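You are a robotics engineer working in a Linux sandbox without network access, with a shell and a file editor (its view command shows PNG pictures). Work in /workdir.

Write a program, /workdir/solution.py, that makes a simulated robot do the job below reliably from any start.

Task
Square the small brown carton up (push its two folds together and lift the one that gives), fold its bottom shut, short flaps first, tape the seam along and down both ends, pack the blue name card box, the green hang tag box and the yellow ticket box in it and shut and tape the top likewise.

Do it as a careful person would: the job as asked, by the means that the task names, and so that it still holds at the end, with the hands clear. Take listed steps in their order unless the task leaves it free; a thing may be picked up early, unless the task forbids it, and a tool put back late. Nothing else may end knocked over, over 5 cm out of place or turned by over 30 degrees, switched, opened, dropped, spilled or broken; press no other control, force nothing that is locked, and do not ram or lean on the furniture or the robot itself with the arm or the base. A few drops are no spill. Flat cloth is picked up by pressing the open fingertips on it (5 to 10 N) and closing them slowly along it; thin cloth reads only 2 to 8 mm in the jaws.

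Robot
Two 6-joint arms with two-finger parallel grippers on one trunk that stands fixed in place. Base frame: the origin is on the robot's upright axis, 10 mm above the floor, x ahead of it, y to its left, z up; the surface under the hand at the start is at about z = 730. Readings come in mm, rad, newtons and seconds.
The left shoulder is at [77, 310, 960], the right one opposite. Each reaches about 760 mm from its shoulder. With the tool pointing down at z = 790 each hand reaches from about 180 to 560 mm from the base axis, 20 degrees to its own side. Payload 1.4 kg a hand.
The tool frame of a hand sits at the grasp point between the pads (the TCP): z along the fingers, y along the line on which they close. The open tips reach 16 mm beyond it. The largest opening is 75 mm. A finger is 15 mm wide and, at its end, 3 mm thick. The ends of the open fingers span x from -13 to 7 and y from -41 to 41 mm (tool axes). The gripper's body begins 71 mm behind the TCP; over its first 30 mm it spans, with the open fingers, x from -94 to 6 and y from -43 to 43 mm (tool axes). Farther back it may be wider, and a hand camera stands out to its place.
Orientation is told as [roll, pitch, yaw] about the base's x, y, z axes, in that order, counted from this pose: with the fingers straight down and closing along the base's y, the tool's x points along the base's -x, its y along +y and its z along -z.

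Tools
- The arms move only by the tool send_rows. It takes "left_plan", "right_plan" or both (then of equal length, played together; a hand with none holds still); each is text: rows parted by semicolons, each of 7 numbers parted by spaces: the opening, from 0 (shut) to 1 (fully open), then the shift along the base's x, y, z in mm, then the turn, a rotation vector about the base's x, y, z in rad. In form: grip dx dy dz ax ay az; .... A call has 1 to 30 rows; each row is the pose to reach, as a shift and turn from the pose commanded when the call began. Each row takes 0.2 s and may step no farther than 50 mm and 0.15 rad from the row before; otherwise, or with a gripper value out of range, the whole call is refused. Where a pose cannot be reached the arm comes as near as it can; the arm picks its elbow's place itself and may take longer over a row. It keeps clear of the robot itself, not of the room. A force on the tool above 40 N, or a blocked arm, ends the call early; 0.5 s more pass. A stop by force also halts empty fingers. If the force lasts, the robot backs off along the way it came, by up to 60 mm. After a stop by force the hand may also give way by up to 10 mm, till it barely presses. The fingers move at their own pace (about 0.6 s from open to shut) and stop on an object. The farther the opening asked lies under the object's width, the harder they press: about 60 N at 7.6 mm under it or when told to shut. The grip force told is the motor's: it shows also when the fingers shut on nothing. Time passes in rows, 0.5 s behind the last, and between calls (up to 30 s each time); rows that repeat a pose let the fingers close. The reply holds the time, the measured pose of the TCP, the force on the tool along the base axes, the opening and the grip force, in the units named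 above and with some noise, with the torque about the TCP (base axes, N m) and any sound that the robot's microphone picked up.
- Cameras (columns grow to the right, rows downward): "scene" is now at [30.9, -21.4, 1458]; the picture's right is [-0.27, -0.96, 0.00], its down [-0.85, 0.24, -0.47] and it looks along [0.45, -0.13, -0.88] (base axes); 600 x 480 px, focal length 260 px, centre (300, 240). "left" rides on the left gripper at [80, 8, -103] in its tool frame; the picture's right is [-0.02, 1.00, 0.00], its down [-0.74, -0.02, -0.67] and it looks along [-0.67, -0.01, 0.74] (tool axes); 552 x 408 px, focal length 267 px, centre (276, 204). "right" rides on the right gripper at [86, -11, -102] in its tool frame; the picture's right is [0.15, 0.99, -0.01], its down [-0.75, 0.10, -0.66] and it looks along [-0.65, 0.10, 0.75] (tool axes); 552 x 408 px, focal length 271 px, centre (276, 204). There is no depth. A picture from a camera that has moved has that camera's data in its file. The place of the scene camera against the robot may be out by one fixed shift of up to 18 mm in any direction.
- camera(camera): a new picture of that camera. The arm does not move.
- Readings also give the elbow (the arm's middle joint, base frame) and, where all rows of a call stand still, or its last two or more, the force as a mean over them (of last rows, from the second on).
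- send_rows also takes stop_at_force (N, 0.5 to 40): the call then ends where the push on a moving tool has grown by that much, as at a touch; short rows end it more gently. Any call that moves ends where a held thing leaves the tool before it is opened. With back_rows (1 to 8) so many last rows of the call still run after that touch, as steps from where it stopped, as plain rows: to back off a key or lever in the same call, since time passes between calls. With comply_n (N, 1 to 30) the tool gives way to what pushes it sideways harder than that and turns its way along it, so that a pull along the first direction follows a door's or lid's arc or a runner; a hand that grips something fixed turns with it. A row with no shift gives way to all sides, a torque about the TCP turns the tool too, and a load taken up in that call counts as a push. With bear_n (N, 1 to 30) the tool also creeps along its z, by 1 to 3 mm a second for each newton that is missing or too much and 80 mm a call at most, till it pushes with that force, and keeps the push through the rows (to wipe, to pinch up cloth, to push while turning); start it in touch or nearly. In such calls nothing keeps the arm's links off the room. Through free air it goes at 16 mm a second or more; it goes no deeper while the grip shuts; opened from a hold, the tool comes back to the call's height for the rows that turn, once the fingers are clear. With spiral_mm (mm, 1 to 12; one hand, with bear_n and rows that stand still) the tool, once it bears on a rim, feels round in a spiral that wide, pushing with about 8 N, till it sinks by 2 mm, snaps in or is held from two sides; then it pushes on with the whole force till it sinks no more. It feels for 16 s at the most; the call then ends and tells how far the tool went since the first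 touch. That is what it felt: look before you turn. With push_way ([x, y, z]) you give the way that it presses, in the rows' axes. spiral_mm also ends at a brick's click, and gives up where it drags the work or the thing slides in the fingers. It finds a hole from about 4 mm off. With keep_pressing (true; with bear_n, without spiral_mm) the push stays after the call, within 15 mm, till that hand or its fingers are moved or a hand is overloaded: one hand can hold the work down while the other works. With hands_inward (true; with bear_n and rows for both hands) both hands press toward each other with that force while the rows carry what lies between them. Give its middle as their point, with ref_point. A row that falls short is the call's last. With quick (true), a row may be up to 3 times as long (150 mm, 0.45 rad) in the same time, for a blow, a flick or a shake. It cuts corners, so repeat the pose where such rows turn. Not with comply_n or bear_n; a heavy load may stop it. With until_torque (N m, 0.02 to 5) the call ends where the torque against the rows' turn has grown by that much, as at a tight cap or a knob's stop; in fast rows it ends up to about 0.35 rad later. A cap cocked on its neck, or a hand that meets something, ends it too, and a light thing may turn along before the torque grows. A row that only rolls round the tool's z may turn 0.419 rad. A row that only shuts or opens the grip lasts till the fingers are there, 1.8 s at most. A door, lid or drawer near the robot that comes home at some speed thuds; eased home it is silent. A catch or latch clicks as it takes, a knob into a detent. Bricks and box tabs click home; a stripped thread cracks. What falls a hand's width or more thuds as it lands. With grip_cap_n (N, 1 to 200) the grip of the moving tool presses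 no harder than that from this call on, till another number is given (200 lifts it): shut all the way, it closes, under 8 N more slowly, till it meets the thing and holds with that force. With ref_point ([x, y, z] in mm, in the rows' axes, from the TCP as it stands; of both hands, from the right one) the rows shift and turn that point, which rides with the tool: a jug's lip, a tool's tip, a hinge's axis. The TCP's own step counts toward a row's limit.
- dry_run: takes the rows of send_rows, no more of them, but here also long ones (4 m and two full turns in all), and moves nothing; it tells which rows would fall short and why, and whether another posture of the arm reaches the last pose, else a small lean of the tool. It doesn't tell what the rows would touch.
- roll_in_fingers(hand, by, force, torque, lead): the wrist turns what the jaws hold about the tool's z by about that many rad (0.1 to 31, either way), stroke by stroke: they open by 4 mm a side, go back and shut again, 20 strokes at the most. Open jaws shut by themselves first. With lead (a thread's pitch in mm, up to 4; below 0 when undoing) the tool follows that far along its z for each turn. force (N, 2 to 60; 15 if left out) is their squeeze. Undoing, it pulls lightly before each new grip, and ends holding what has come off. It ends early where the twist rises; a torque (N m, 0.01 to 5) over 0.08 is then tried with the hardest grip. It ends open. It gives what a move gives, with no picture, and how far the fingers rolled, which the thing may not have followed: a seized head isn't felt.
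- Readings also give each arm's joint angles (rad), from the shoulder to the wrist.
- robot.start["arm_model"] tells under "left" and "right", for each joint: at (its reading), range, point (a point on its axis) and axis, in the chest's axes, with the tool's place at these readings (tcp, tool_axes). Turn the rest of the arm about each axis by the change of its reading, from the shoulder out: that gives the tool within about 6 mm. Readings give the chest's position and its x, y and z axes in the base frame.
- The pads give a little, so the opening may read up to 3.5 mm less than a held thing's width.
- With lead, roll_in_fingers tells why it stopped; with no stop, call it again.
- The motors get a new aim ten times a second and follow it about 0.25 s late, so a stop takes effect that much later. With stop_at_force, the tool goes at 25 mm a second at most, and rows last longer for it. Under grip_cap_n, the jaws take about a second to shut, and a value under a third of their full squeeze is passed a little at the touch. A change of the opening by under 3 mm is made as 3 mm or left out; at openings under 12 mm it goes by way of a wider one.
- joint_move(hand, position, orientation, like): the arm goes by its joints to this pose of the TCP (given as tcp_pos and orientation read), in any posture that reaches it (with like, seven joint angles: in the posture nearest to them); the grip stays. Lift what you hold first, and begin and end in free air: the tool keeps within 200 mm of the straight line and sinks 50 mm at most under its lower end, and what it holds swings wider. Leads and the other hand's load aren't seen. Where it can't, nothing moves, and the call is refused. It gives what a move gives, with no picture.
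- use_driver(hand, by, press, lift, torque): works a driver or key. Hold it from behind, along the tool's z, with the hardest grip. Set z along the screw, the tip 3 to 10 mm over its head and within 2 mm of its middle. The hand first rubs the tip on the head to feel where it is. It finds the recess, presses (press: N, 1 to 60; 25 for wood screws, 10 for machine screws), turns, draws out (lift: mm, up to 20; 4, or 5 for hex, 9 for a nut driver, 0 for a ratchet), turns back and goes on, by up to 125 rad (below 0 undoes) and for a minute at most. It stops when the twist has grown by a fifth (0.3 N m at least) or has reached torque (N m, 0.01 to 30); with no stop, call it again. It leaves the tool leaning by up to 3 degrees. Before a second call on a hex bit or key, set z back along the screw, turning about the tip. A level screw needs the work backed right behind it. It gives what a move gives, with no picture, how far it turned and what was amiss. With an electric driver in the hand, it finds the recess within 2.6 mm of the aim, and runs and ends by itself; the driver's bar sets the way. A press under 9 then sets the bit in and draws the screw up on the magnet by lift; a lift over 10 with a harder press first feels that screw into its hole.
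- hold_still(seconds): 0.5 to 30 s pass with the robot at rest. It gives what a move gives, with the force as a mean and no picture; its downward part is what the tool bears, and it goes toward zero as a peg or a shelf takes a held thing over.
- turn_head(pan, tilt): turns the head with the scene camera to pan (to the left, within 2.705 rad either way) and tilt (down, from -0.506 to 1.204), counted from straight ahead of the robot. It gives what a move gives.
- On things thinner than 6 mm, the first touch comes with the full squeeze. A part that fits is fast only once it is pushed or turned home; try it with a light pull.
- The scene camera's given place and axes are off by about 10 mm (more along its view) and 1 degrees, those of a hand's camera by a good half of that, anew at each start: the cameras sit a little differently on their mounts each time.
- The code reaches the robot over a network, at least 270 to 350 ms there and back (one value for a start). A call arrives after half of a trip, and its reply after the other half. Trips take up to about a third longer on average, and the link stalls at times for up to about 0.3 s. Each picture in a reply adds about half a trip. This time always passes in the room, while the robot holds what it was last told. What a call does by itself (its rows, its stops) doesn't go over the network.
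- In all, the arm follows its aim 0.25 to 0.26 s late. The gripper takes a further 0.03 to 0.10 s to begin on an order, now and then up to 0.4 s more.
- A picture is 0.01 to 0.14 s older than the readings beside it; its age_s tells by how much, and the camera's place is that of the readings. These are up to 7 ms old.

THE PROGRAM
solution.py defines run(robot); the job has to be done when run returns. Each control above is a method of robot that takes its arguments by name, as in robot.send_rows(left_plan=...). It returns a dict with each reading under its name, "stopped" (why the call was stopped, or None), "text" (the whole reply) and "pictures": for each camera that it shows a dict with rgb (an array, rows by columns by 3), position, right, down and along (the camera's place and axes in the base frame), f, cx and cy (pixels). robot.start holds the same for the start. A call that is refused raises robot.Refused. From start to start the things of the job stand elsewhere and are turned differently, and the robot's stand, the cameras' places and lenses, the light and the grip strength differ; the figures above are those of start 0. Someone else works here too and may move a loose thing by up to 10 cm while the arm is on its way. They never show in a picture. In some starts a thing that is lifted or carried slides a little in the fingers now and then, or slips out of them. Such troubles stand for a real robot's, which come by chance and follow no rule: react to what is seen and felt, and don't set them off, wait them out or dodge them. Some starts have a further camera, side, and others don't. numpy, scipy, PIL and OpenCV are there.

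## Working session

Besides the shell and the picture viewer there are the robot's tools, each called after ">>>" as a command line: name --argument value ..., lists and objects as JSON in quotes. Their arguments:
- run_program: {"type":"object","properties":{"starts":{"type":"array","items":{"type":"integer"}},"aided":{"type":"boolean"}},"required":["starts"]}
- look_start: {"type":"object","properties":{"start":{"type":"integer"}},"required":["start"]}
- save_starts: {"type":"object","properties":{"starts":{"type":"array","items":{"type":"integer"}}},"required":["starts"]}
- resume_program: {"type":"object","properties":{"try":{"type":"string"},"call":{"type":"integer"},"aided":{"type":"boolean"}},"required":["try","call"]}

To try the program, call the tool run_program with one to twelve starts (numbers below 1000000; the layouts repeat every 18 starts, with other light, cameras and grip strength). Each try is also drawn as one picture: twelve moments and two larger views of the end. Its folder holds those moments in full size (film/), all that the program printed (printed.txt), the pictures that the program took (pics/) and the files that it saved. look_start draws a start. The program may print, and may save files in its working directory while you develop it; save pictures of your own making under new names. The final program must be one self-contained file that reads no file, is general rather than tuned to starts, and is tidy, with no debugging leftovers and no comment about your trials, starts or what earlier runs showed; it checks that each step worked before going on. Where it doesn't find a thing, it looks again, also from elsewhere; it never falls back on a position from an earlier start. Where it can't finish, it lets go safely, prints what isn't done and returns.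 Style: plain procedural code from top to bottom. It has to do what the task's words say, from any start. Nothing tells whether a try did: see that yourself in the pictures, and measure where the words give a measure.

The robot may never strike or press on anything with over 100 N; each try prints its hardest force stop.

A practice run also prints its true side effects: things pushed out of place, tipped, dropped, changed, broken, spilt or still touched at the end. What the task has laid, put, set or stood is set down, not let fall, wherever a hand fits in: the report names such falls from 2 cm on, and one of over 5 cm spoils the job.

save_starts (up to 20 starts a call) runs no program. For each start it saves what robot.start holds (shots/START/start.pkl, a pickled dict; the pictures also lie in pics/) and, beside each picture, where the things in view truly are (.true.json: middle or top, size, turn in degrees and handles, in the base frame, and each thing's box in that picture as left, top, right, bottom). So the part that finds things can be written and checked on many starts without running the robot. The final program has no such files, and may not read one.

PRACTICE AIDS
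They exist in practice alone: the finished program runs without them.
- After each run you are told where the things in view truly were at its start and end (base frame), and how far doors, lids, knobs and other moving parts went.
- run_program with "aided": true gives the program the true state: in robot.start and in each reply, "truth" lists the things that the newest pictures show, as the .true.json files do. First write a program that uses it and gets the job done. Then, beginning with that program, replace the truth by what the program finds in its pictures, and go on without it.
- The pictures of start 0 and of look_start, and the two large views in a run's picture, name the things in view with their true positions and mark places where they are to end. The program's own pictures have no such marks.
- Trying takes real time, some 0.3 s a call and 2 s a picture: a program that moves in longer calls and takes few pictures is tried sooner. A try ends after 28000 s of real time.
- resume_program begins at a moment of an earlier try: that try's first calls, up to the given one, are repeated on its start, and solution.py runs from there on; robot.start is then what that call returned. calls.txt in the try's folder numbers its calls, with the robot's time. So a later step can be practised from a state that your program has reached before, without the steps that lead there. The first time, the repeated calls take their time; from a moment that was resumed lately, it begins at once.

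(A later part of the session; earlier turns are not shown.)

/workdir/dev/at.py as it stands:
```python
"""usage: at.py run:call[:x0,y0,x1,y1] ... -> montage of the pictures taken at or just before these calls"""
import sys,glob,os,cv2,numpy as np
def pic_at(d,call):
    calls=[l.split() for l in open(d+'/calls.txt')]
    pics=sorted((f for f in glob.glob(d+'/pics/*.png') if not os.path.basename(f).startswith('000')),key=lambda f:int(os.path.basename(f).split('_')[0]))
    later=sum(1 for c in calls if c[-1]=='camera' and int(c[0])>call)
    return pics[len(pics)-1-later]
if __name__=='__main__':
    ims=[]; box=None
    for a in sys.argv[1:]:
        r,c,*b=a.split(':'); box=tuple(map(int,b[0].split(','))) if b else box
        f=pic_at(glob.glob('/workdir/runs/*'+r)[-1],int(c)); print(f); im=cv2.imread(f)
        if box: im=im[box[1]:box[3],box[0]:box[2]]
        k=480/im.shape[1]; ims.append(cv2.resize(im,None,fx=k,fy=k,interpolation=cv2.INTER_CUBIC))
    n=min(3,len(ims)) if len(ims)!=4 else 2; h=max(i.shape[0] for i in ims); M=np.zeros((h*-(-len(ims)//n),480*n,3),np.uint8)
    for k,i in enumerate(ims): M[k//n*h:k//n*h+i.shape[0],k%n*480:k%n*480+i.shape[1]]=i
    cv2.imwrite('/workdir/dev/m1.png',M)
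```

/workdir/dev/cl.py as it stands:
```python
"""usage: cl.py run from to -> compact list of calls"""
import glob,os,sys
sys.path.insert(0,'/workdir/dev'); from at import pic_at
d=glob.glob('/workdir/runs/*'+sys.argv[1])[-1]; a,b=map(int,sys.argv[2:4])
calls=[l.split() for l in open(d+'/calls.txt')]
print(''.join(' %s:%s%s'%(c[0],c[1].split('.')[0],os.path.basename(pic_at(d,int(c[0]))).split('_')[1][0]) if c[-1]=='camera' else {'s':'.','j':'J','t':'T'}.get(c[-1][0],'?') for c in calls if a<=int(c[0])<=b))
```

View /workdir/dev/m1.png

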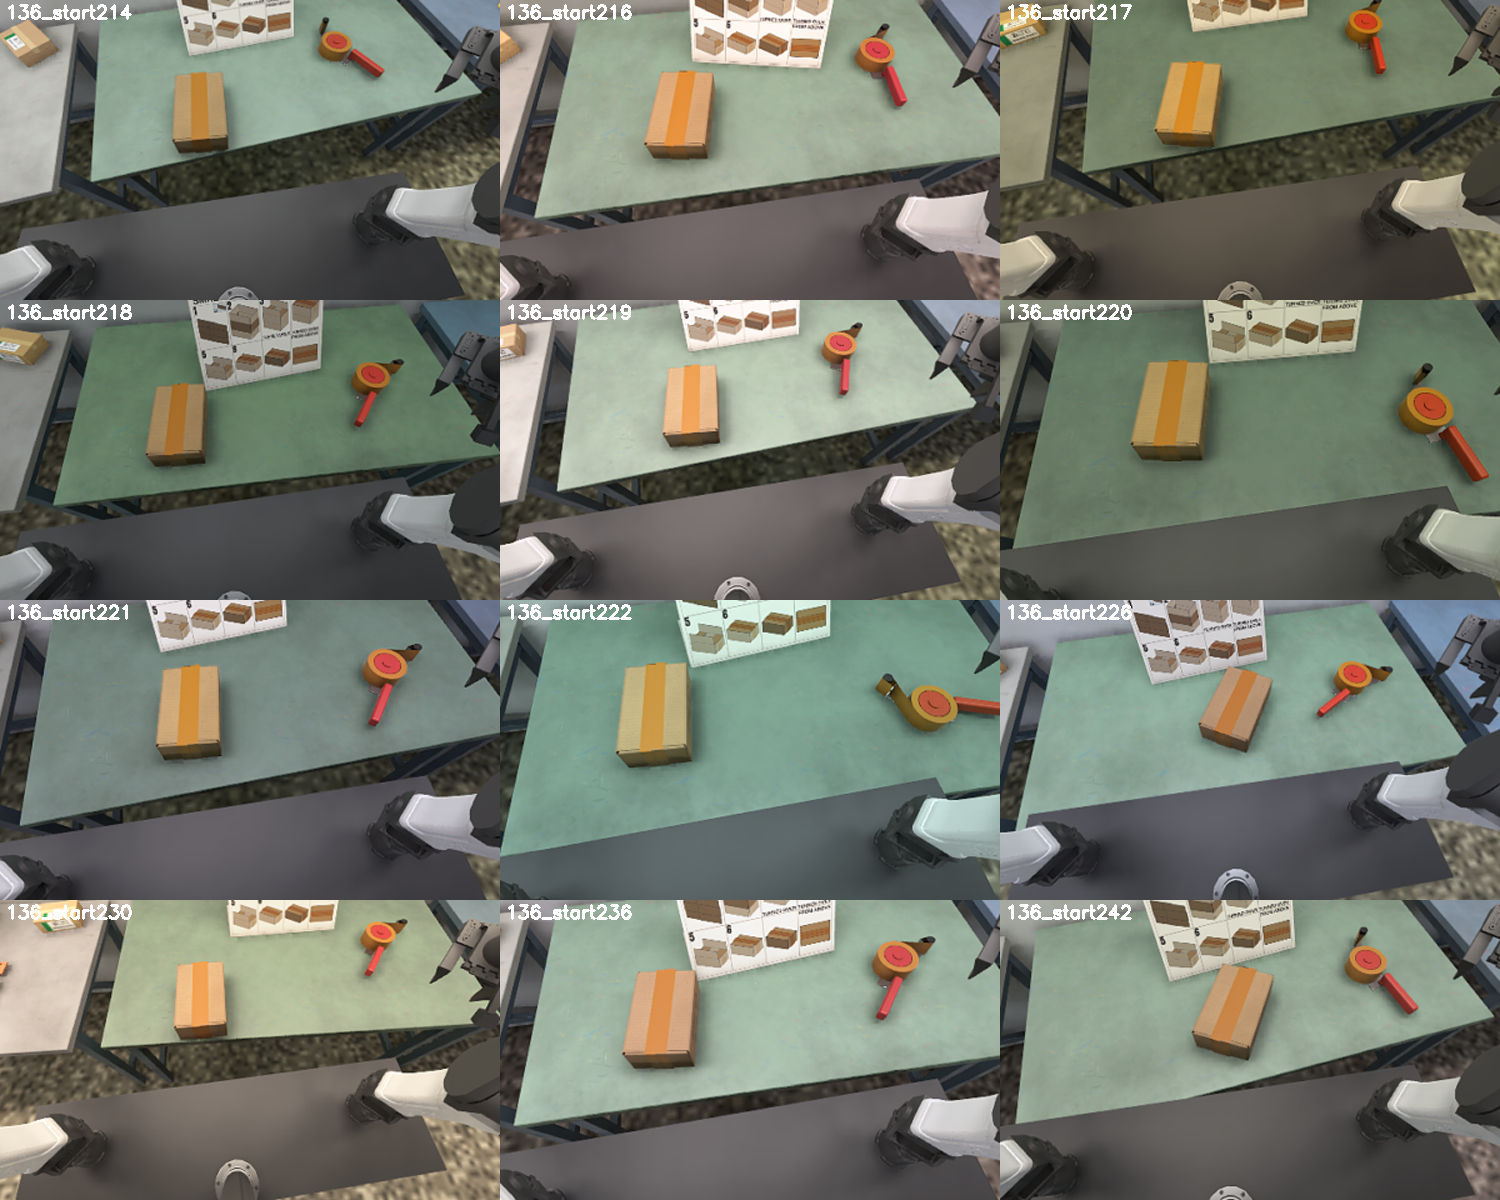

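```bash
cd /workdir && for s in 214 226 230 236 217 219; do echo "== $s"; python3 dev/cl.py 136_start$s 1 900; done
```

```text
== 214
..T 4:7s. 6:14l. 8:16l. 10:18l. 12:21l. 14:23l. 16:30l. 18:33l... 22:49r. 24:53r. 26:56r. 28:60r. 30:65r. 32:70r. 34:74r. 36:78s 37:81s 38:82s. 40:95r... 44:118l. 46:122l........... 58:149s.. 61:159l.... 66:179s. 68:188l....... 76:211s. 78:217l. 80:221l........... 92:245s 93:247s.. 96:257s..... 102:275s.. 105:284s.......... 116:305s....... 124:340s.. 127:351s........ 136:377s.. 139:386s................. 157:421s. 159:428s......... 169:452s. 171:458s....... 179:485s. 181:489s........ 190:514s.. 193:527s.......... 204:555s 205:555s. 207:560r. 209:571r............ 222:595r.. 225:613r...... 232:628s................... 252:673r............................ 281:708r............................... 313:769r............................. 343:837s 344:838s 345:838s.... 350:863s....... 358:902s.. 361:911s........ 370:934s. 372:939l.. 375:948l. 377:951l. 379:955l. 381:961l....... 389:977s..... 395:1001l.. 398:1009l. 400:1013l. 402:1016l. 404:1023l......... 414:1047l. 416:1053l........ 425:1071s......... 435:1098l. 437:1102l.. 440:1111l. 442:1115l. 444:1122l....... 452:1139s....... 460:1156l.. 463:1165l. 465:1168l.. 468:1179s............... 484:1212s. 486:1219s........ 495:1240s. 497:1246s....... 505:1271s. 507:1276s....... 515:1299s.. 518:1313s.......... 529:1340s 530:1341s. 532:1345r.. 535:1363r........ 544:1379s............... 560:1419r.................. 579:1444r........................... 607:1501r.......................... 634:1566s 635:1567s. 637:1573r. 639:1584r.............. 654:1609r.
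== 226
..T 4:8s. 6:14l. 8:17l. 10:21l. 12:24l. 14:28l. 16:35l. 18:37l.... 23:56r. 25:58r. 27:63r. 29:68r. 31:73r. 33:76r. 35:79r. 37:83s 38:86s 39:87s. 41:102r.. 44:127l. 46:132l........... 58:155s.. 61:166l. 63:173l.... 68:189s. 70:199l...... 77:221s. 79:228l. 81:235l........ 90:254s.. 93:264l. 95:269l........... 107:296s 108:298s.. 111:307s..... 117:326s.. 120:334s..... 126:354s.. 129:363s..... 135:379s.. 138:387s........... 150:409s....... 158:444s.. 161:454s......... 171:482s.. 174:490s................. 192:525s. 194:532s......... 204:556s. 206:562s........ 215:590s. 217:595s....... 225:618s... 229:633s............ 242:661s 243:662s. 245:668r. 247:683r.......... 258:708r. 260:721r. 262:734r....... 270:749s............ 283:777r................... 303:801r.......................... 330:857r........................... 358:915s 359:916s 360:917s... 364:940s......... 374:986s.. 377:996s........... 389:1022sT 391:1025sTT 394:1032sT.. 398:1045s.......... 409:1071s. 411:1075l.. 414:1084l. 416:1087l. 418:1090l. 420:1096l........ 429:1114s........ 438:1140l. 440:1147l. 442:1151l. 444:1156l. 446:1161l....... 454:1181s.... 459:1189l. 461:1196l. 463:1199l.. 466:1208s. 468:1215l. 470:1221l.......... 481:1243s. 483:1249l. 485:1256l. 487:1259l.. 490:1268s. 492:1276l. 494:1281l.......... 505:1306l... 509:1324l. 511:1331l........ 520:1349s....... 528:1372l. 530:1379l. 532:1382l. 534:1386l. 536:1391l...... 543:1406l. 545:1414l. 547:1417l.. 550:1426s. 552:1433l. 554:1439l...... 561:1455s........ 570:1473l. 572:1480l. 574:1484l.. 577:1495s................. 595:1529s. 597:1536s......... 607:1559s. 609:1565s.......... 620:1592s. 622:1598s....... 630:1624s... 634:1638s............. 648:1669s 649:1670s. 651:1676r. 653:1689r. 655:1703r........ 664:1719s.................. 683:1754r.................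 701:1777r............................. 731:1838r........................ 756:1893s 757:1894s. 759:1901r. 761:1913r. 763:1924r............. 777:1951r.
== 230
..T 4:7s. 6:15l.. 9:26l... 13:42r. 15:47r. 17:51r. 19:57r. 21:63r. 23:67r. 25:71r. 27:75s 28:77s 29:78s. 31:91r... 35:115l. 37:121l............ 50:149s. 52:158l....... 60:182s. 62:189l. 64:194l.......... 75:220s 76:222s... 80:235s...... 87:260s.. 90:269s..... 96:286s.. 99:294s................. 117:336s 118:338s.. 121:346s................. 139:399s 140:401s.. 143:411s..... 149:427s.. 152:436s............. 166:475s 167:477s.. 170:486s..... 176:503s.. 179:512s.............. 194:551s 195:552s.. 198:562s..... 204:579s.. 207:587s................ 224:630s 225:632s.. 228:642s..... 234:660s.. 237:668s............ 250:692s....... 258:728s.. 261:738s........ 270:764s.. 273:773s................. 291:809s. 293:816s........ 302:841s. 304:847s........ 313:875s. 315:880s....... 323:905s.. 326:919s.......... 337:946s 338:947s. 340:951r. 342:963r............ 355:991r. 357:1003r......... 367:1021s.............. 382:1057r.......................... 409:1090r................................ 442:1154r......................... 468:1213s 469:1214s 470:1214s.... 475:1239s....... 483:1277s.. 486:1287s........ 495:1310s. 497:1316l. 499:1323l. 501:1326l. 503:1329l. 505:1336l........ 514:1355s........ 523:1386l. 525:1389l.. 528:1398l.. 531:1407l..... 537:1428l....... 545:1452l. 547:1460l............ 560:1489l. 562:1497l........ 571:1516s........ 580:1543l. 582:1547l.. 585:1556l. 587:1560l. 589:1566l....... 597:1584s...... 604:1605l. 606:1608l.. 609:1617l.. 612:1628s................. 630:1663s. 632:1670s........ 641:1695s. 643:1700s....... 651:1724s. 653:1730s....... 661:1756s.. 664:1769s.......... 675:1797s 676:1798s. 678:1802r. 680:1814r.........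 690:1831s.............. 705:1865r........................... 733:1899r............................ 762:1959r........................... 790:2021s 791:2022s. 793:2027r. 795:2040r............ 808:2066r.
== 236
..T 4:7s. 6:13l. 8:16l. 10:19l. 12:23l. 14:29l. 16:33l. 18:35l.... 23:53r. 25:56r. 27:60r. 29:66r. 31:71r. 33:76r. 35:80r. 37:84s 38:87s 39:88s. 41:102r... 45:128l. 47:131l.......... 58:156s.. 61:166l. 63:173l........... 75:197s.. 78:208l. 80:215l......... 90:236s 91:238s.. 94:248s..... 100:265s.. 103:274s............ 116:297s....... 124:332s.. 127:343s........ 136:367s.. 139:376s................. 157:410s. 159:418s.......... 170:443s. 172:448s....... 180:475s. 182:479s....... 190:502s.. 193:516s.......... 204:543s 205:544s. 207:550r. 209:564r.......... 220:590r. 222:604r. 224:618r......... 234:634s............... 250:670r..................... 272:697r........................... 300:753r.......................... 327:809s 328:809s 329:810s.. 332:826r. 334:839r. 336:852r......... 346:874s.... 351:898s......... 361:944s.. 364:953s........ 373:976s. 375:982l.. 378:990l. 380:993l. 382:997l. 384:1003l........ 393:1019s......... 403:1047l.. 406:1055l. 408:1059l. 410:1063l. 412:1069l.......... 423:1089s. 425:1094l.. 428:1103l. 430:1106l.. 433:1115s. 435:1122l. 437:1128l....... 445:1145s...... 452:1168l.. 455:1176l. 457:1179l. 459:1182l. 461:1189l......... 471:1207l.. 474:1216l. 476:1219l.. 479:1228s. 481:1235l. 483:1242l..... 489:1255s.......... 500:1275l.. 503:1284l. 505:1287l.. 508:1298s................. 526:1333s. 528:1340s........ 537:1363s. 539:1368s....... 547:1392s. 549:1396s....... 557:1417s... 561:1432s............. 575:1462s 576:1463s. 578:1469r. 580:1483r. 582:1496r......... 592:1513s............... 608:1547r................. 626:1569r...........................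 654:1626r........................... 682:1683s 683:1683s. 685:1690r. 687:1703r. 689:1714r.............. 704:1742r.
== 217
..T 4:7s. 6:14l. 8:16l. 10:19l. 12:22l. 14:28l. 16:33l. 18:36l.... 23:54r. 25:58r. 27:63r. 29:66r. 31:73r. 33:76r. 35:79r. 37:83s 38:86s 39:87s. 41:100r.. 44:120l.... 49:139s. 51:146l. 53:152l........... 65:177s.. 68:188l. 70:193l........... 82:221s 83:223s.. 86:233s..... 92:251s.. 95:260s........ 104:280s....... 112:315s.. 115:326s......... 125:353s.. 128:362s............... 144:395s. 146:403s........ 155:426s. 157:433s....... 165:459s. 167:464s....... 175:488s.. 178:502s........... 190:530s 191:531s. 193:536r. 195:547r............ 208:572r.. 211:589r........ 220:606s................. 238:649r......................... 264:683r........................ 289:738r............................ 318:803s 319:804s 320:804s. 322:819r. 324:833r. 326:846r........... 338:870s.... 343:895s........ 352:936sT 354:939sT.. 358:953s........ 367:976s. 369:981l. 371:984l.. 374:993l. 376:998l. 378:1005l........ 387:1025s........... 399:1058l.. 402:1067l. 404:1070l. 406:1073l. 408:1079l........ 417:1097s........... 429:1131l. 431:1134l.. 434:1144l.. 437:1155r........ 446:1185l. 448:1191l............ 461:1220l. 463:1226l........ 472:1246s.......... 483:1270l. 485:1273l.. 488:1282l.. 491:1292s................ 508:1326s. 510:1333s........... 522:1359s. 524:1365s.......... 535:1393s. 537:1398s........ 546:1421s... 550:1436s........... 562:1465s 563:1466s. 565:1473r. 567:1487r. 569:1501r...... 576:1515s............ 589:1544r................... 609:1570r............................. 639:1630r........................ 664:1687s 665:1688s. 667:1695r. 669:1708r. 671:1720r.......... 682:1744r.
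== 219
..T 4:7s. 6:13l. 8:17l. 10:21l. 12:26l. 14:32l. 16:36l. 18:40l.... 23:58r. 25:60r. 27:64r. 29:70r. 31:76r. 33:79r. 35:82r. 37:87s 38:90s 39:91s. 41:106r... 45:131l. 47:136l............ 60:163s. 62:170l. 64:173l........... 76:199s. 78:208l..... 84:228s. 86:237l.... 91:255s 92:257s.. 95:267s..... 101:288s.. 104:298s..... 110:319s.. 113:329s..... 119:347s.. 122:355s............. 136:381s....... 144:416s.. 147:427s........ 156:452s.. 159:461s............... 175:494s. 177:501s........ 186:525s. 188:531s........ 197:559s. 199:564s....... 207:589s.. 210:603s.......... 221:631s 222:631s. 224:638r. 226:652r............. 240:683r. 242:695r. 244:709r....... 252:724s............... 268:758r.................. 287:783r....... 295:798r................... 315:824r............................... 347:885r............................. 377:947s 378:948s 379:949s.... 384:974s........ 393:1014s.. 396:1024s........J. 407:1048s. 409:1053l.. 412:1062l. 414:1065l. 416:1069l. 418:1075l........ 427:1093s...... 434:1118l.. 437:1127l. 439:1130l. 441:1134l. 443:1140l........ 452:1158s........ 461:1183l.. 464:1192l. 466:1195l. 468:1199l.. 471:1208l........... 483:1235l. 485:1242l........ 494:1260s......... 504:1280l.. 507:1288l. 509:1292l.. 512:1302s................ 529:1337s. 531:1345s........ 540:1367s. 542:1372s....... 550:1396s. 552:1402s........ 561:1429s.. 564:1443s........... 576:1472s 577:1473s. 579:1479r. 581:1493r. 583:1507r.......... 594:1525s.............. 609:1556r................ 626:1579r............................. 656:1639r........................... 684:1699s 685:1700s. 687:1707r. 689:1720r. 691:1731r........... 703:1757r.
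```

```bash
cd /workdir && python3 dev/at.py 136_start226:377:130,90,500,380 136_start226:389 136_start226:398 136_start226:454 136_start226:466 136_start226:481 136_start226:490 136_start226:520 136_start226:550 136_start226:561 136_start226:577; cp dev/m1.png dev/m2.png; python3 dev/at.py 136_start230:80:130,90,500,380 136_start230:99 136_start230:117 136_start230:139 136_start230:152 136_start230:166 136_start230:194 136_start230:224 136_start230:250 136_start230:258
```

```text
/workdir/runs/136_start226/pics/414_scene.png
/workdir/runs/136_start226/pics/426_scene.png
/workdir/runs/136_start226/pics/435_scene.png
/workdir/runs/136_start226/pics/492_scene.png
/workdir/runs/136_start226/pics/504_scene.png
/workdir/runs/136_start226/pics/519_scene.png
/workdir/runs/136_start226/pics/528_scene.png
/workdir/runs/136_start226/pics/559_scene.png
/workdir/runs/136_start226/pics/590_scene.png
/workdir/runs/136_start226/pics/601_scene.png
/workdir/runs/136_start226/pics/617_scene.png
/workdir/runs/136_start230/pics/103_scene.png
/workdir/runs/136_start230/pics/124_scene.png
/workdir/runs/136_start230/pics/144_scene.png
/workdir/runs/136_start230/pics/168_scene.png
/workdir/runs/136_start230/pics/181_scene.png
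/workdir/runs/136_start230/pics/196_scene.png
/workdir/runs/136_start230/pics/225_scene.png
/workdir/runs/136_start230/pics/256_scene.png
/workdir/runs/136_start230/pics/282_scene.png
/workdir/runs/136_start230/pics/290_scene.png
```

View /workdir/dev/m2.png

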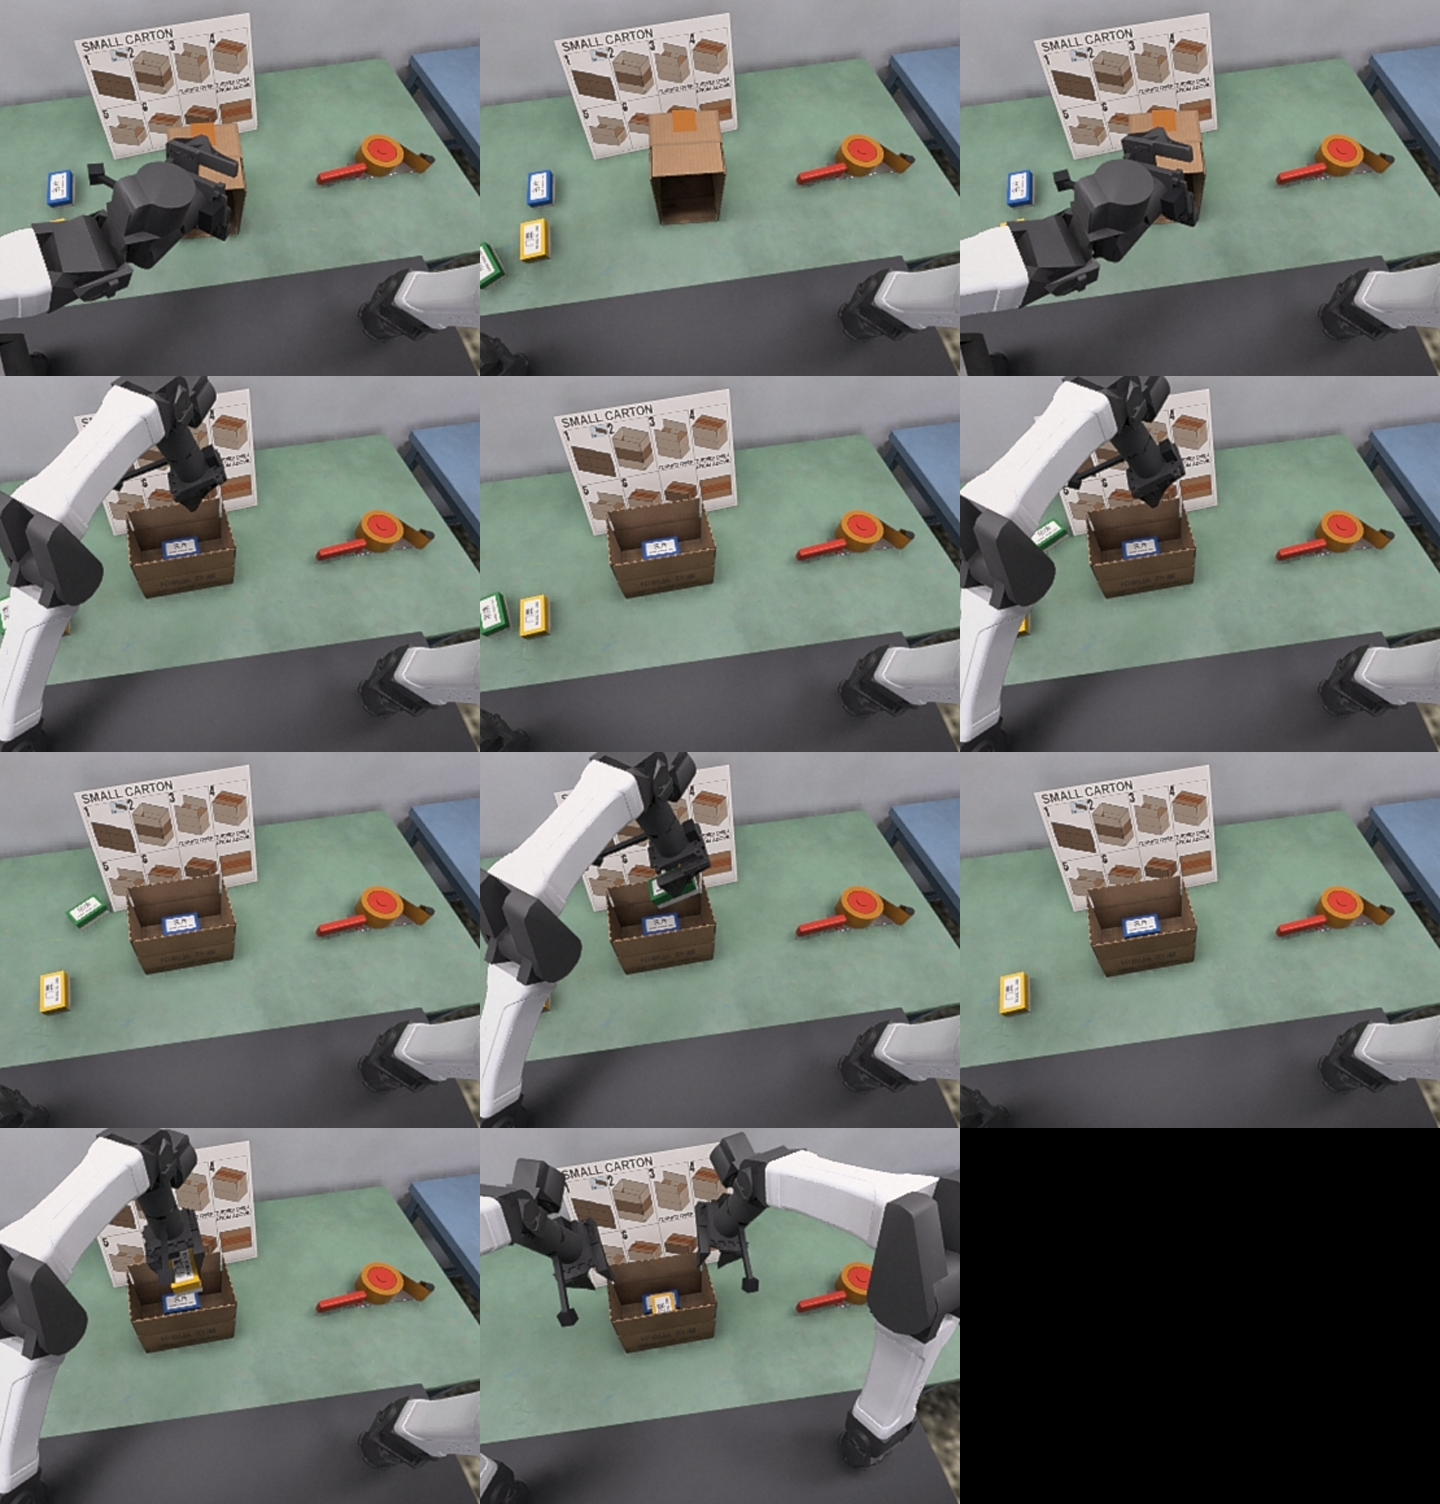

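View /workdir/dev/m1.png

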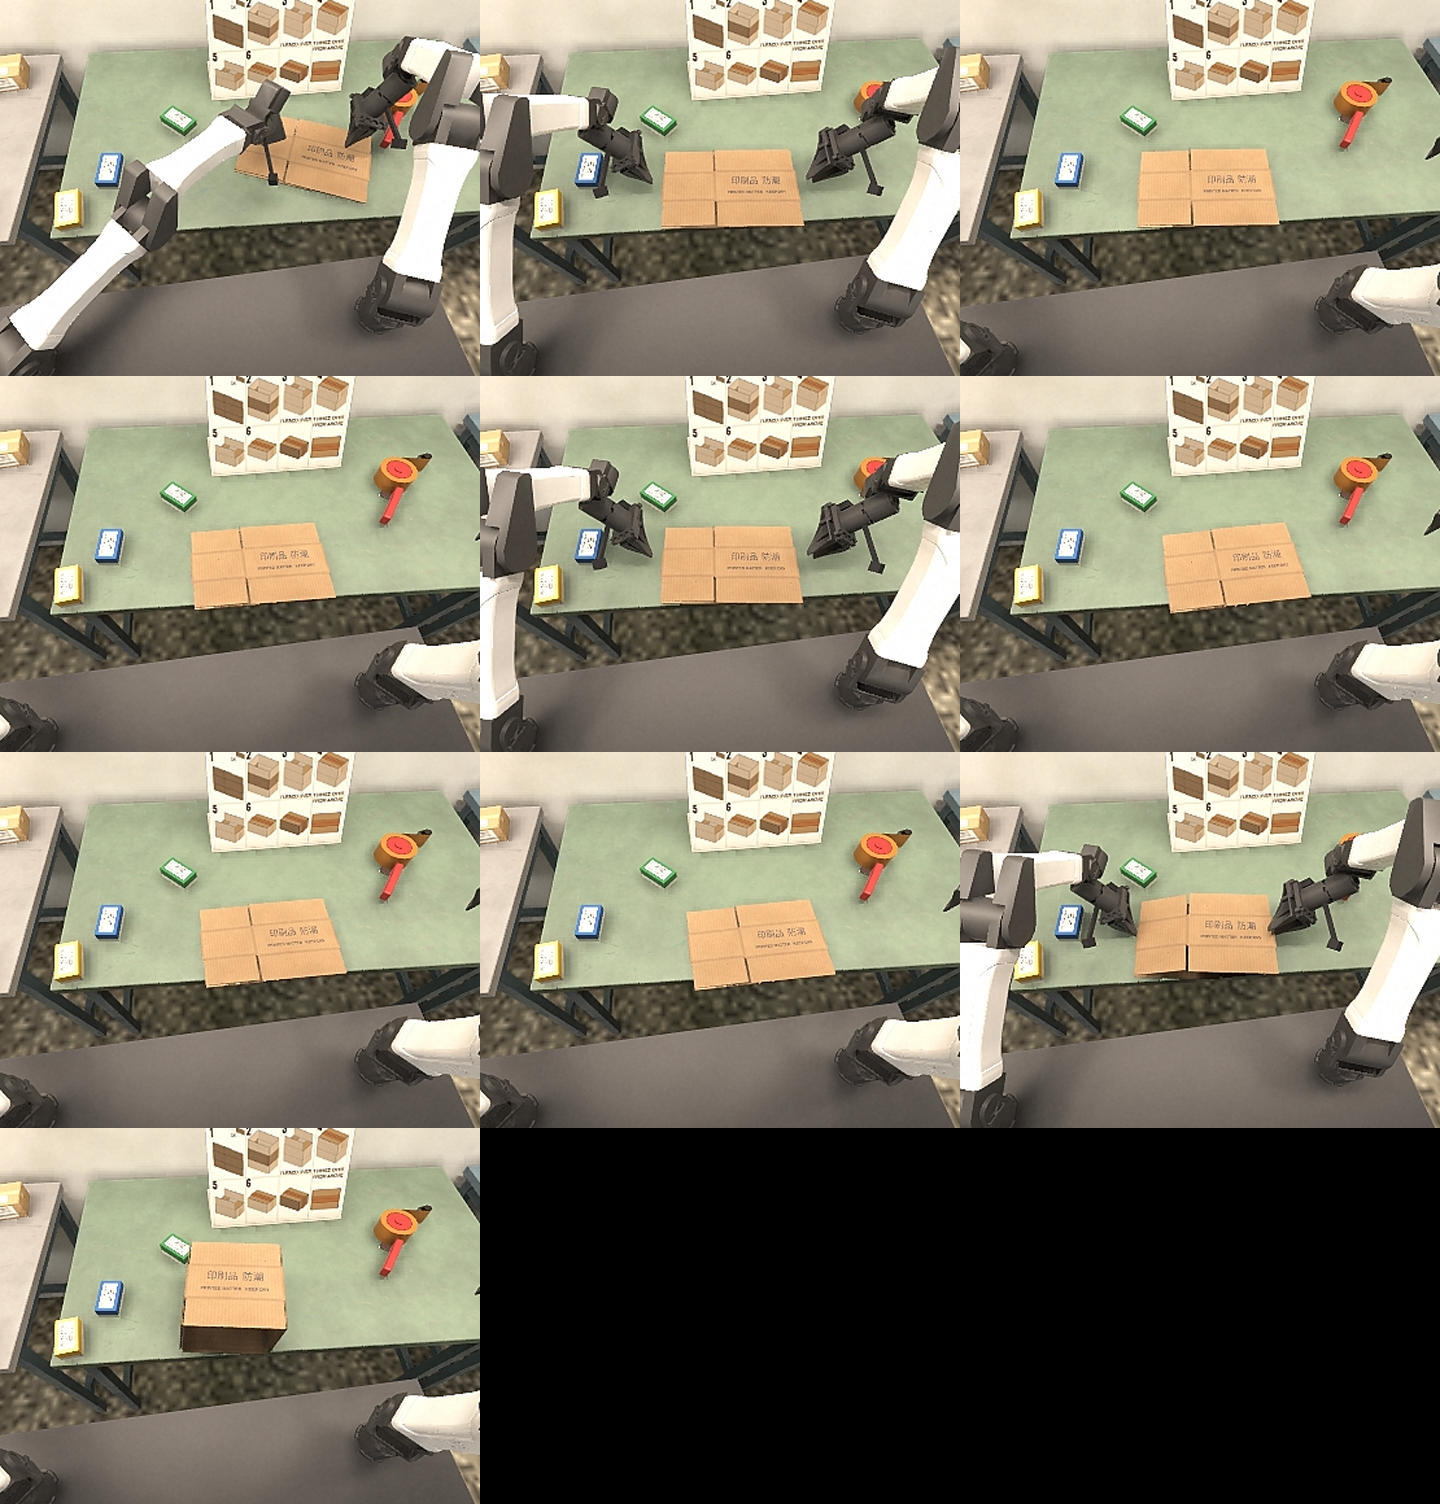

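```bash
cd /workdir && ls src; cat dev/b.sh; cat dev/final.sh; grep -n "^def " solution.py | awk -F'[ (]' '{printf "%s%s ", $1,$2}' | sed 's/def//g'; echo
```

```text
a_motion.py
b_room.py
c_sight.py
d_survey.py
e_boxes.py
f_square.py
g_turn.py
h_fold.py
i_tape.py
j_pack.py
k_places.py
m_run.py
#!/bin/bash
# usage: b.sh eN [state.pkl ...]  -> solution.py (experiment build); with several states the one nearest in time is taken
cd /workdir
cat src/[a-y]_*.py dev/dbg.py > solution.py
e=$1; shift
if [ -n "$1" ]; then python3 - "$@" >> solution.py <<'P'
import zlib,base64,pickle,sys
B=[open(f,'rb').read() for f in sys.argv[1:]]; print('BLOB=',[base64.b64encode(zlib.compress(b)) for b in B])
for f,b in zip(sys.argv[1:],B): sys.stderr.write('%s: resume at call %d\n'%(f,pickle.loads(b)['calls']))
P
fi
cat dev/$e.py >> solution.py
python3 -m py_compile solution.py && rm -rf __pycache__
#!/bin/bash
cd /workdir; cat src/*.py > solution.py; python3 -m py_compile solution.py && rm -rf __pycache__; wc solution.py
28:unit 32:cross 36:turn 40:turn_vector 44:heading 48:bearing 52:wrap 56:tool_axes 78:chain 96:joints_for 112:joint_margin 117:torques 121:own_weight 128:load_torques 133:reading_error 139:read_pose 144:read_joints 148:true_pose 154:where 159:aim 164:changed 168:posture 172:reach_margin 176:command_for 190:rows_for 204:play 229:relax 238:take_stock 245:between 255:rows_needed 267:move 283:open_fingers 289:back_off 295:miss 302:settle 318:wake 335:balls 351:block 355:distances 360:gap_to 364:gap_between 368:other 372:shape_at 376:laden 382:laden_at 387:clearance 393:obstacles 398:goal_at 403:strained 409:route 441:shy_away 451:travel 469:parked 473:park 479:carries 484:unload 488:take_up 503:set_down 514:free_hands 528:picture_axes 533:learn_cameras 542:look 552:located 564:project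 569:rays_through 573:sample 579:viewpoints 602:room_along 607:ease 613:easiest 619:best_by_trial 637:corners 641:in_sight 657:silhouette 665:outline 687:placed 692:warmth 700:match_outline 719:fit 754:carton_axes 758:panels 780:tape_strips 790:carton_with 794:keep_carton 804:colours 811:top_view 817:inland 823:best_place 842:patch 846:is_table 850:is_card 854:is_tape 858:find_table 891:find_flat_carton 901:carton_values 905:carton_from 910:leeway 915:refit_carton 920:card_or_not 931:drawn_to_card 952:tape_mismatch 960:shading_fit 973:slot_darkness 985:right_way_round 989:between_fingertips 1009:calibrate 1031:match_colours 1051:unlike_table 1063:box_at 1067:lid_colour 1072:spot_box 1086:refit_box 1090:fit_tumbled_box 1117:redness 1124:gun_parts 1131:gun_lying 1136:spot_gun 1170:refit_gun 1174:search_radii 1179:expect_room 1185:turn_head 1189:look_aside 1196:survey 1225:keep_gun 1232:measure 1255:find_roughly 1259:note 1263:hand_for 1267:views_from_near 1281:note_from_near 1285:search 1296:look_round 1303:look_over 1311:still_there 1327:likeliest_carton 1338:turned 1342:other_stances 1350:locate_carton 1367:check_carton 1374:inspect_carton 1388:box_grasps 1396:carried_to 1402:lies_flat 1406:drag_box 1452:sweep_box 1469:rests_on_table 1478:take_box 1493:free_place 1510:move_box 1523:clear_boxes 1543:leaning 1550:floor_area 1555:rim 1561:room_round 1566:choose_work_place 1579:sliding_way 1592:make_room 1603:slide_flat_carton 1626:fold_gives 1634:raise_fold 1696:square_up 1715:facing 1720:with_flaps 1726:stands_at 1731:pinch 1738:holds_flap 1742:ways_to_carry 1762:carry_carton 1790:cradling 1800:tipping_margin 1804:tip_on_end 1823:bring_carton 1847:upper_end 1851:on_flap 1859:set_flaps 1863:pad_on_flap 1871:come_astride 1879:push_through 1899:spread_long_flaps 1909:push_short_flaps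 1931:fold_short_flaps 1943:flap_angle 1947:see_long_flaps 1964:bend_long_flap 1989:pressing 1994:press_long_flaps 2014:crease_long_flaps 2028:fork 2034:hold_long_flaps 2065:gun_grasp 2071:gun_in_hand 2078:grip_margin 2083:pick_gun 2103:put_gun 2108:ready_place 2122:swing_gun 2142:lay_gun_flat 2157:haul_gun 2172:shift_gun 2189:gun_in_the_way 2193:take_gun 2205:put_gun_aside 2214:put_gun_back 2227:see_gun_in_hand 2249:roller_at 2267:on_track 2276:low_way 2305:carry_gun 2315:roll 2326:press_on 2338:hop 2346:land 2355:roller_depth 2359:up_far_end 2373:creep 2378:steadying 2395:cut_tape 2406:tape_far_end 2418:tape_top 2428:tape_near_end 2439:tape_seam 2460:taped_share 2469:shut_and_tape 2487:way_in 2506:pack_box 2533:seen_inside 2541:pack 2556:choose_taping_place 2585:stand_up 2589:turn_over 2611:look_afresh 2621:carry_out 2636:run 
```

```bash
cd /workdir && python3 dev/at.py 136_start236:423:100,90,500,380 136_start236:433 136_start236:445 136_start236:479 136_start236:489 136_start236:508 136_start217:352 136_start217:472 136_start219:494
```

```text
/workdir/runs/136_start236/pics/464_scene.png
/workdir/runs/136_start236/pics/474_scene.png
/workdir/runs/136_start236/pics/486_scene.png
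/workdir/runs/136_start236/pics/521_scene.png
/workdir/runs/136_start236/pics/531_scene.png
/workdir/runs/136_start236/pics/550_scene.png
/workdir/runs/136_start217/pics/390_scene.png
/workdir/runs/136_start217/pics/513_scene.png
/workdir/runs/136_start219/pics/535_scene.png
```

View /workdir/dev/m1.png

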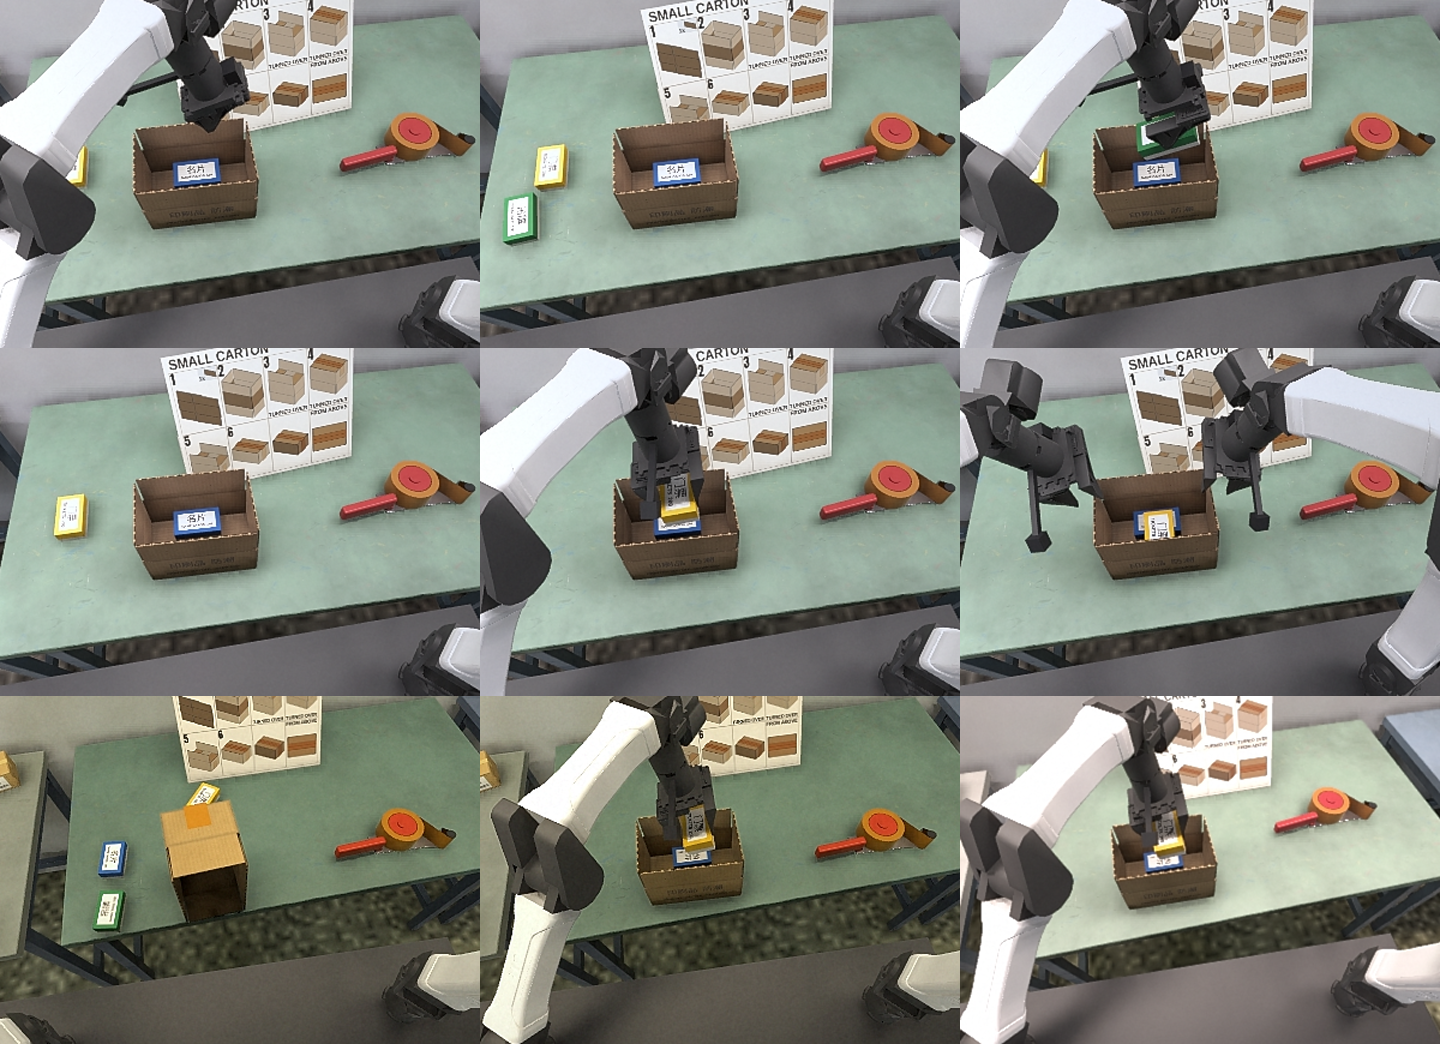

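```bash
cd /workdir && cmp solution.py runs/136_start214/solution.py && echo same; sed -n 1540,1713p solution.py; sed -n 2609,2648p solution.py
```

```text
same

# ---------------------------------------------------------------- squaring the carton up

def leaning(inward, tilt, pitch=0):
    """Fingers that close along a level direction and lean that way by tilt, and away from the robot by pitch."""
    ahead = cross(Z, inward) * np.sign(-inward[1])
    down = np.sin(pitch * DEG) * ahead - np.cos(pitch * DEG) * Z
    return tool_axes(np.sin(tilt * DEG) * inward + np.cos(tilt * DEG) * down, -ahead)


def floor_area(place, yaw, x0, x1, y0, y1):
    R = turn(yaw * Z)
    return block(np.r_[place[:2], S.table + 30] + R @ [(x0 + x1) / 2, (y0 + y1) / 2, 0], R, [x1 - x0, y1 - y0, 60])


def rim(solid):
    """Points round a solid's foot."""
    loop = corners(solid)[[0, 2, 6, 4, 0]] + 10 * Z
    return np.vstack([np.linspace(a, b, 10) for a, b in zip(loop, loop[1:])])


def room_round(solid):
    points = rim(solid)
    return min(distances(points, part).min() for part in S.things["leaflet"] + S.things["tape gun"])


def choose_work_place():
    """Where the carton is to stand: on the table, facing the robot, in reach of both arms and clear of all else."""
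    def cost(place):
        yaw = bearing(place) - np.pi / 2
        room = [inland(rim(floor_area(place, yaw, -115, 115, -75, 75))).min() - 25, inland(place) - 100,
                room_round(floor_area(place, yaw, -115, 255, -116, 116)) - 30,
                room_round(floor_area(place, yaw, 250, 340, -30, 100)) - 15]
        return np.linalg.norm((place - [420, -70, 0]) * [1, 0.6, 0]) - 5 * np.minimum(room, 0).sum()

    place = min((np.array([x, y, 0.0]) for x in range(380, 531, 10) for y in range(-120, 41, 10)), key=cost)
    S.work = Record(place=place, yaw=bearing(place) - np.pi / 2)


def sliding_way(carton):
    """The flat carton's poses on its way to the work place."""
    end = S.work.place + WIDTH / 2 * heading(S.work.yaw)
    swing = wrap(S.work.yaw - carton.yaw)
    shifts = sorted((np.array([x, y, 0.0]) for x in range(-120, 61, 15) for y in range(-60, 151, 15)), key=np.linalg.norm)
    way = []
    for part in np.linspace(0, 1, 2 + int(abs(swing) / (12 * DEG)))[1:-1]:
        place, yaw = carton.place + part * (end - carton.place), carton.yaw + part * swing
        free = (shift for shift in shifts if room_round(floor_area(place + shift, yaw, -182, 182, -116, 116)) > 25)
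        way.append((place + next(free, NONE), yaw))
    return way + [(end, carton.yaw + swing)]


def make_room():
    choose_work_place()
    S.folding = Record(place=np.array([418.0, 20, 0]), yaw=-np.pi / 2)
    S.taping = [choose_taping_place(height) for height in SEAM_HEIGHT]
    lasting = [floor_area(spot.place, 0, -135, 135, -135, 140) for spot in (S.folding, *S.taping)]
    S.zone = [*lasting, floor_area(S.work.place, S.work.yaw, -275, 300, -140, 140),
              *(floor_area(place, yaw, -195, 195, -130, 130) for place, yaw in sliding_way(S.carton))]
    clear_boxes()
    S.zone = lasting


def slide_flat_carton():
    """Slides the flat carton to the work place under two fingertips."""
    for attempt in range(9):
        carton = locate_carton([S.carton])
        way = [(carton.place, carton.yaw)] + sliding_way(carton)[:5]
        if len(way) == 2 and np.linalg.norm(way[1][0] - carton.place) < 18 and abs(way[1][1] - carton.yaw) < 6 * DEG:
            return
        swing = way[-1][1] - carton.yaw
        paths = {}
        for hand in HANDS:
            spots = np.array([place + (S.table + 9) * Z - SIDE[hand] * 92 * heading(S.work.yaw + yaw - carton.yaw - swing / 2)
                              for place, yaw in way])
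            drags = [NONE] + [3 * unit(step + 1e-6) for step in np.diff(spots, axis=0)]
            paths[hand] = easiest(hand, ([aim(spot, leaning(SIDE[hand] * heading(S.work.yaw), 20, pitch), push=drag - 5 * Z)
                                          for spot, drag in zip(spots, drags)] for pitch in (0, 15, -15, 30, 45)), "carton")
        travel(**{hand: changed(path[0], 50 * Z, push=NONE) for hand, path in paths.items()})
        check_carton()
        move(10, **{hand: [changed(path[0], push=NONE), path[0]] for hand, path in paths.items()})
        move(7, **{hand: path[1:] for hand, path in paths.items()})
        move(12, **{hand: [changed(path[-1], up * Z, push=NONE) for up in (0, 50)] for hand, path in paths.items()})
    raise Failed("the flat carton does not slide to the work place")


def fold_gives(carton, hinge, angle):
    """Tells whether the carton has opened as its fold was lifted by this angle, or has only tilted up as a whole."""
    view, u = look("scene"), heading(carton.yaw)
    opened = carton_with(carton, shear=angle, place=hinge - (LENGTH - WIDTH * np.cos(angle)) / 2 * u)
    tilted = carton_with(opened, shear=FLAT, stance=turn(-angle * WIDTH / (LENGTH + WIDTH) * Y) @ LYING)
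    return refit_carton([view], opened, leeway(0.03))[1] > refit_carton([view], tilted)[1]


def raise_fold(carton, height, most):
    """The left fingertips stop the left fold; the right ones push the other toward it, lift it and take it over."""
    u, start = heading(carton.yaw), carton.shear / DEG
    hinge = carton.place + (LENGTH - WIDTH * np.cos(carton.shear)) / 2 * u + S.table * Z
    lower_finger = TIP + [0, -12, 0]

    def fold(angle):
        return hinge + (WIDTH + 1) * (np.cos(angle * DEG) * u + np.sin(angle * DEG) * Z) + (height - 5) * Z

    def pusher(angle, pitch):
        return aim(fold(angle), leaning(-u, np.interp(angle, [0, 45, 90, 130], [38, 48, 42, 36]), pitch), 24,
                   point=lower_finger)

    pitch = max((0, 8, 16, 24), key=lambda p: min(0.15, reach_margin("right", [pusher(a, p) for a in (0, 45, 90, 135)])))
    stop = easiest("left", ([aim(hinge - (LENGTH + 14) * u, leaning(u, 38, p))] for p in (0, 8, 16, 24)), "carton")[0]
    ready = changed(pusher(start, pitch), 16 * u)
    travel(left=changed(stop, 40 * Z - 10 * u), right=changed(ready, 35 * Z + 10 * u))
    check_carton()
    move(8, left=changed(stop, 8 * Z), right=changed(ready, 4 * Z))
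    settle(*HANDS, within=2)
    move(4, left=[changed(stop, -2 * Z), changed(stop, -2 * Z, push=-8 * Z)])
    stop = changed(stop, place=where("left"))
    if start < 5:
        down = changed(ready, -(height + 2) * Z)
        move(4, right=[down, changed(down, push=-3 * Z)])
        hinge[2] = where("right", lower_finger)[2]
        ready = changed(pusher(start, pitch), 16 * u)
    move(4, right=ready)
    settle("right", within=1.2)
    hinge += u * ((stop.place - hinge) @ u + LENGTH + 4)
    move(3, right=changed(pusher(start, pitch), -8 * u))

    def squeeze(angle, force, down=0):
        line = unit(fold(angle) - stop.place)
        return changed(stop, push=force * line * [1, 1, 0] - 8 * Z), changed(pusher(angle, pitch), push=-force * line - down * Z)

    def go(*stages):
        left, right = zip(*(squeeze(*stage) for stage in stages))
        return move(5, left=list(left), right=list(right))

    def arc(*angles):
        return go(*((angle, min(most, np.interp(angle, [6, 12, 25, 40, 55, 70, 85], [25, 21, 15, 10, 7, 5, 4])),
                     np.interp(angle, [60, 85], [0, 5])) for angle in angles))

    def on_both_folds(angle):
        return np.linalg.norm(fold(angle) - stop.place) - np.linalg.norm(where("right", lower_finger) - where("left")) < 24

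    begun = start >= 5 or (go((2, 8), (4.5, 16), (6, most - 2), (7.5, most)) and on_both_folds(7.5) and arc(10, 15, 19)
                           and on_both_folds(19) and fold_gives(carton, hinge, 19 * DEG))
    if begun and arc(*(angle for angle in (19, 25, 40, 55, 70, 85) if angle > min(start, 80))):
        move(10, left=[stop, changed(stop, 15 * Z - 20 * u), changed(stop, 120 * Z - 120 * u)])
        move(7, right=[squeeze(a, 1, 6)[1] for a in range(95, 136, 10)])
        move(7, right=[squeeze(a, 0, down)[1] for a, down in ((115, 3), (100, 1), (88, 0))]
             + [changed(pusher(88, pitch), 40 * u + 30 * Z)])
    else:
        eased = aim(where("right", lower_finger), S.arm["right"].goal.R, ready.opening, point=lower_finger)
        wide = changed(eased, opening=64, point=TIP - 32 * Y)
        move(8, left=[stop] * 4, right=[eased, eased, wide, changed(wide, place=ready.place + 25 * u + 8 * Z)])
        back_off(*HANDS)
    return hinge - LENGTH / 2 * u


def square_up():
    for height, most in ((6.5, 25), (8.5, 22), (5, 25), (7.5, 20), (10, 26), (6, 23)):
        carton = S.carton
        front = raise_fold(carton, height, most) * [1, 1, 0]
        guesses = [carton_with(carton, shear=shear, place=front + WIDTH / 2 * np.cos(shear) * heading(carton.yaw))
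                   for shear in np.array([88, 2, 20, 40, 60, 110]) * DEG]
        keep_carton(guesses[0])
        shear = locate_carton(guesses, shear=0.2).shear / DEG
        if 74 < shear < 110:
            return
        if shear < 10:
            slide_flat_carton()
    raise Failed("the carton does not stay square")

# ---------------------------------------------------------------- standing the carton up and turning it over

FLAP_GRIP, CRADLING_FORCE, OFF_MIDDLE = 25, 7, 50



def look_afresh():
    """After trouble: long flaps that were held shut may have sprung open, and things may lie elsewhere."""
    sprung = [with_flaps(S.carton, upper_end(), [0, 2], 50)] if flap_angle(0) > 80 else []
    empty = all(name in S.things for name in BOX_COLOURS)
    locate_carton([S.carton, *sprung, *(other_stances(S.carton) if empty else [])], shear=0.04)
    view = look("scene")
    for name in ("tape gun", *BOX_COLOURS):
        note(view, name)


def carry_out(name, step):
    """Does one step, and begins it anew after trouble. Tells whether it got done."""
    for attempt in range(4):
        try:
            if attempt:
                free_hands()
            if attempt and step is not survey:
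                look_afresh()
            step()
            return True
        except Exception as trouble:
            print(f"Trouble with {name}: {trouble}")
    return False


def run(robot):
    wake(robot)
    learn_cameras()
    expect_room()
    for number, (name, step) in enumerate(STEPS):
        if not carry_out(name, step):
            with suppress(Exception):
                free_hands()
                if "tape gun" in S.lifted:
                    put_gun_back()
            print("Not done: " + ", ".join(name for name, _ in STEPS[number:]))
            return
    print("The carton is packed, and taped at the bottom and the top.")
```

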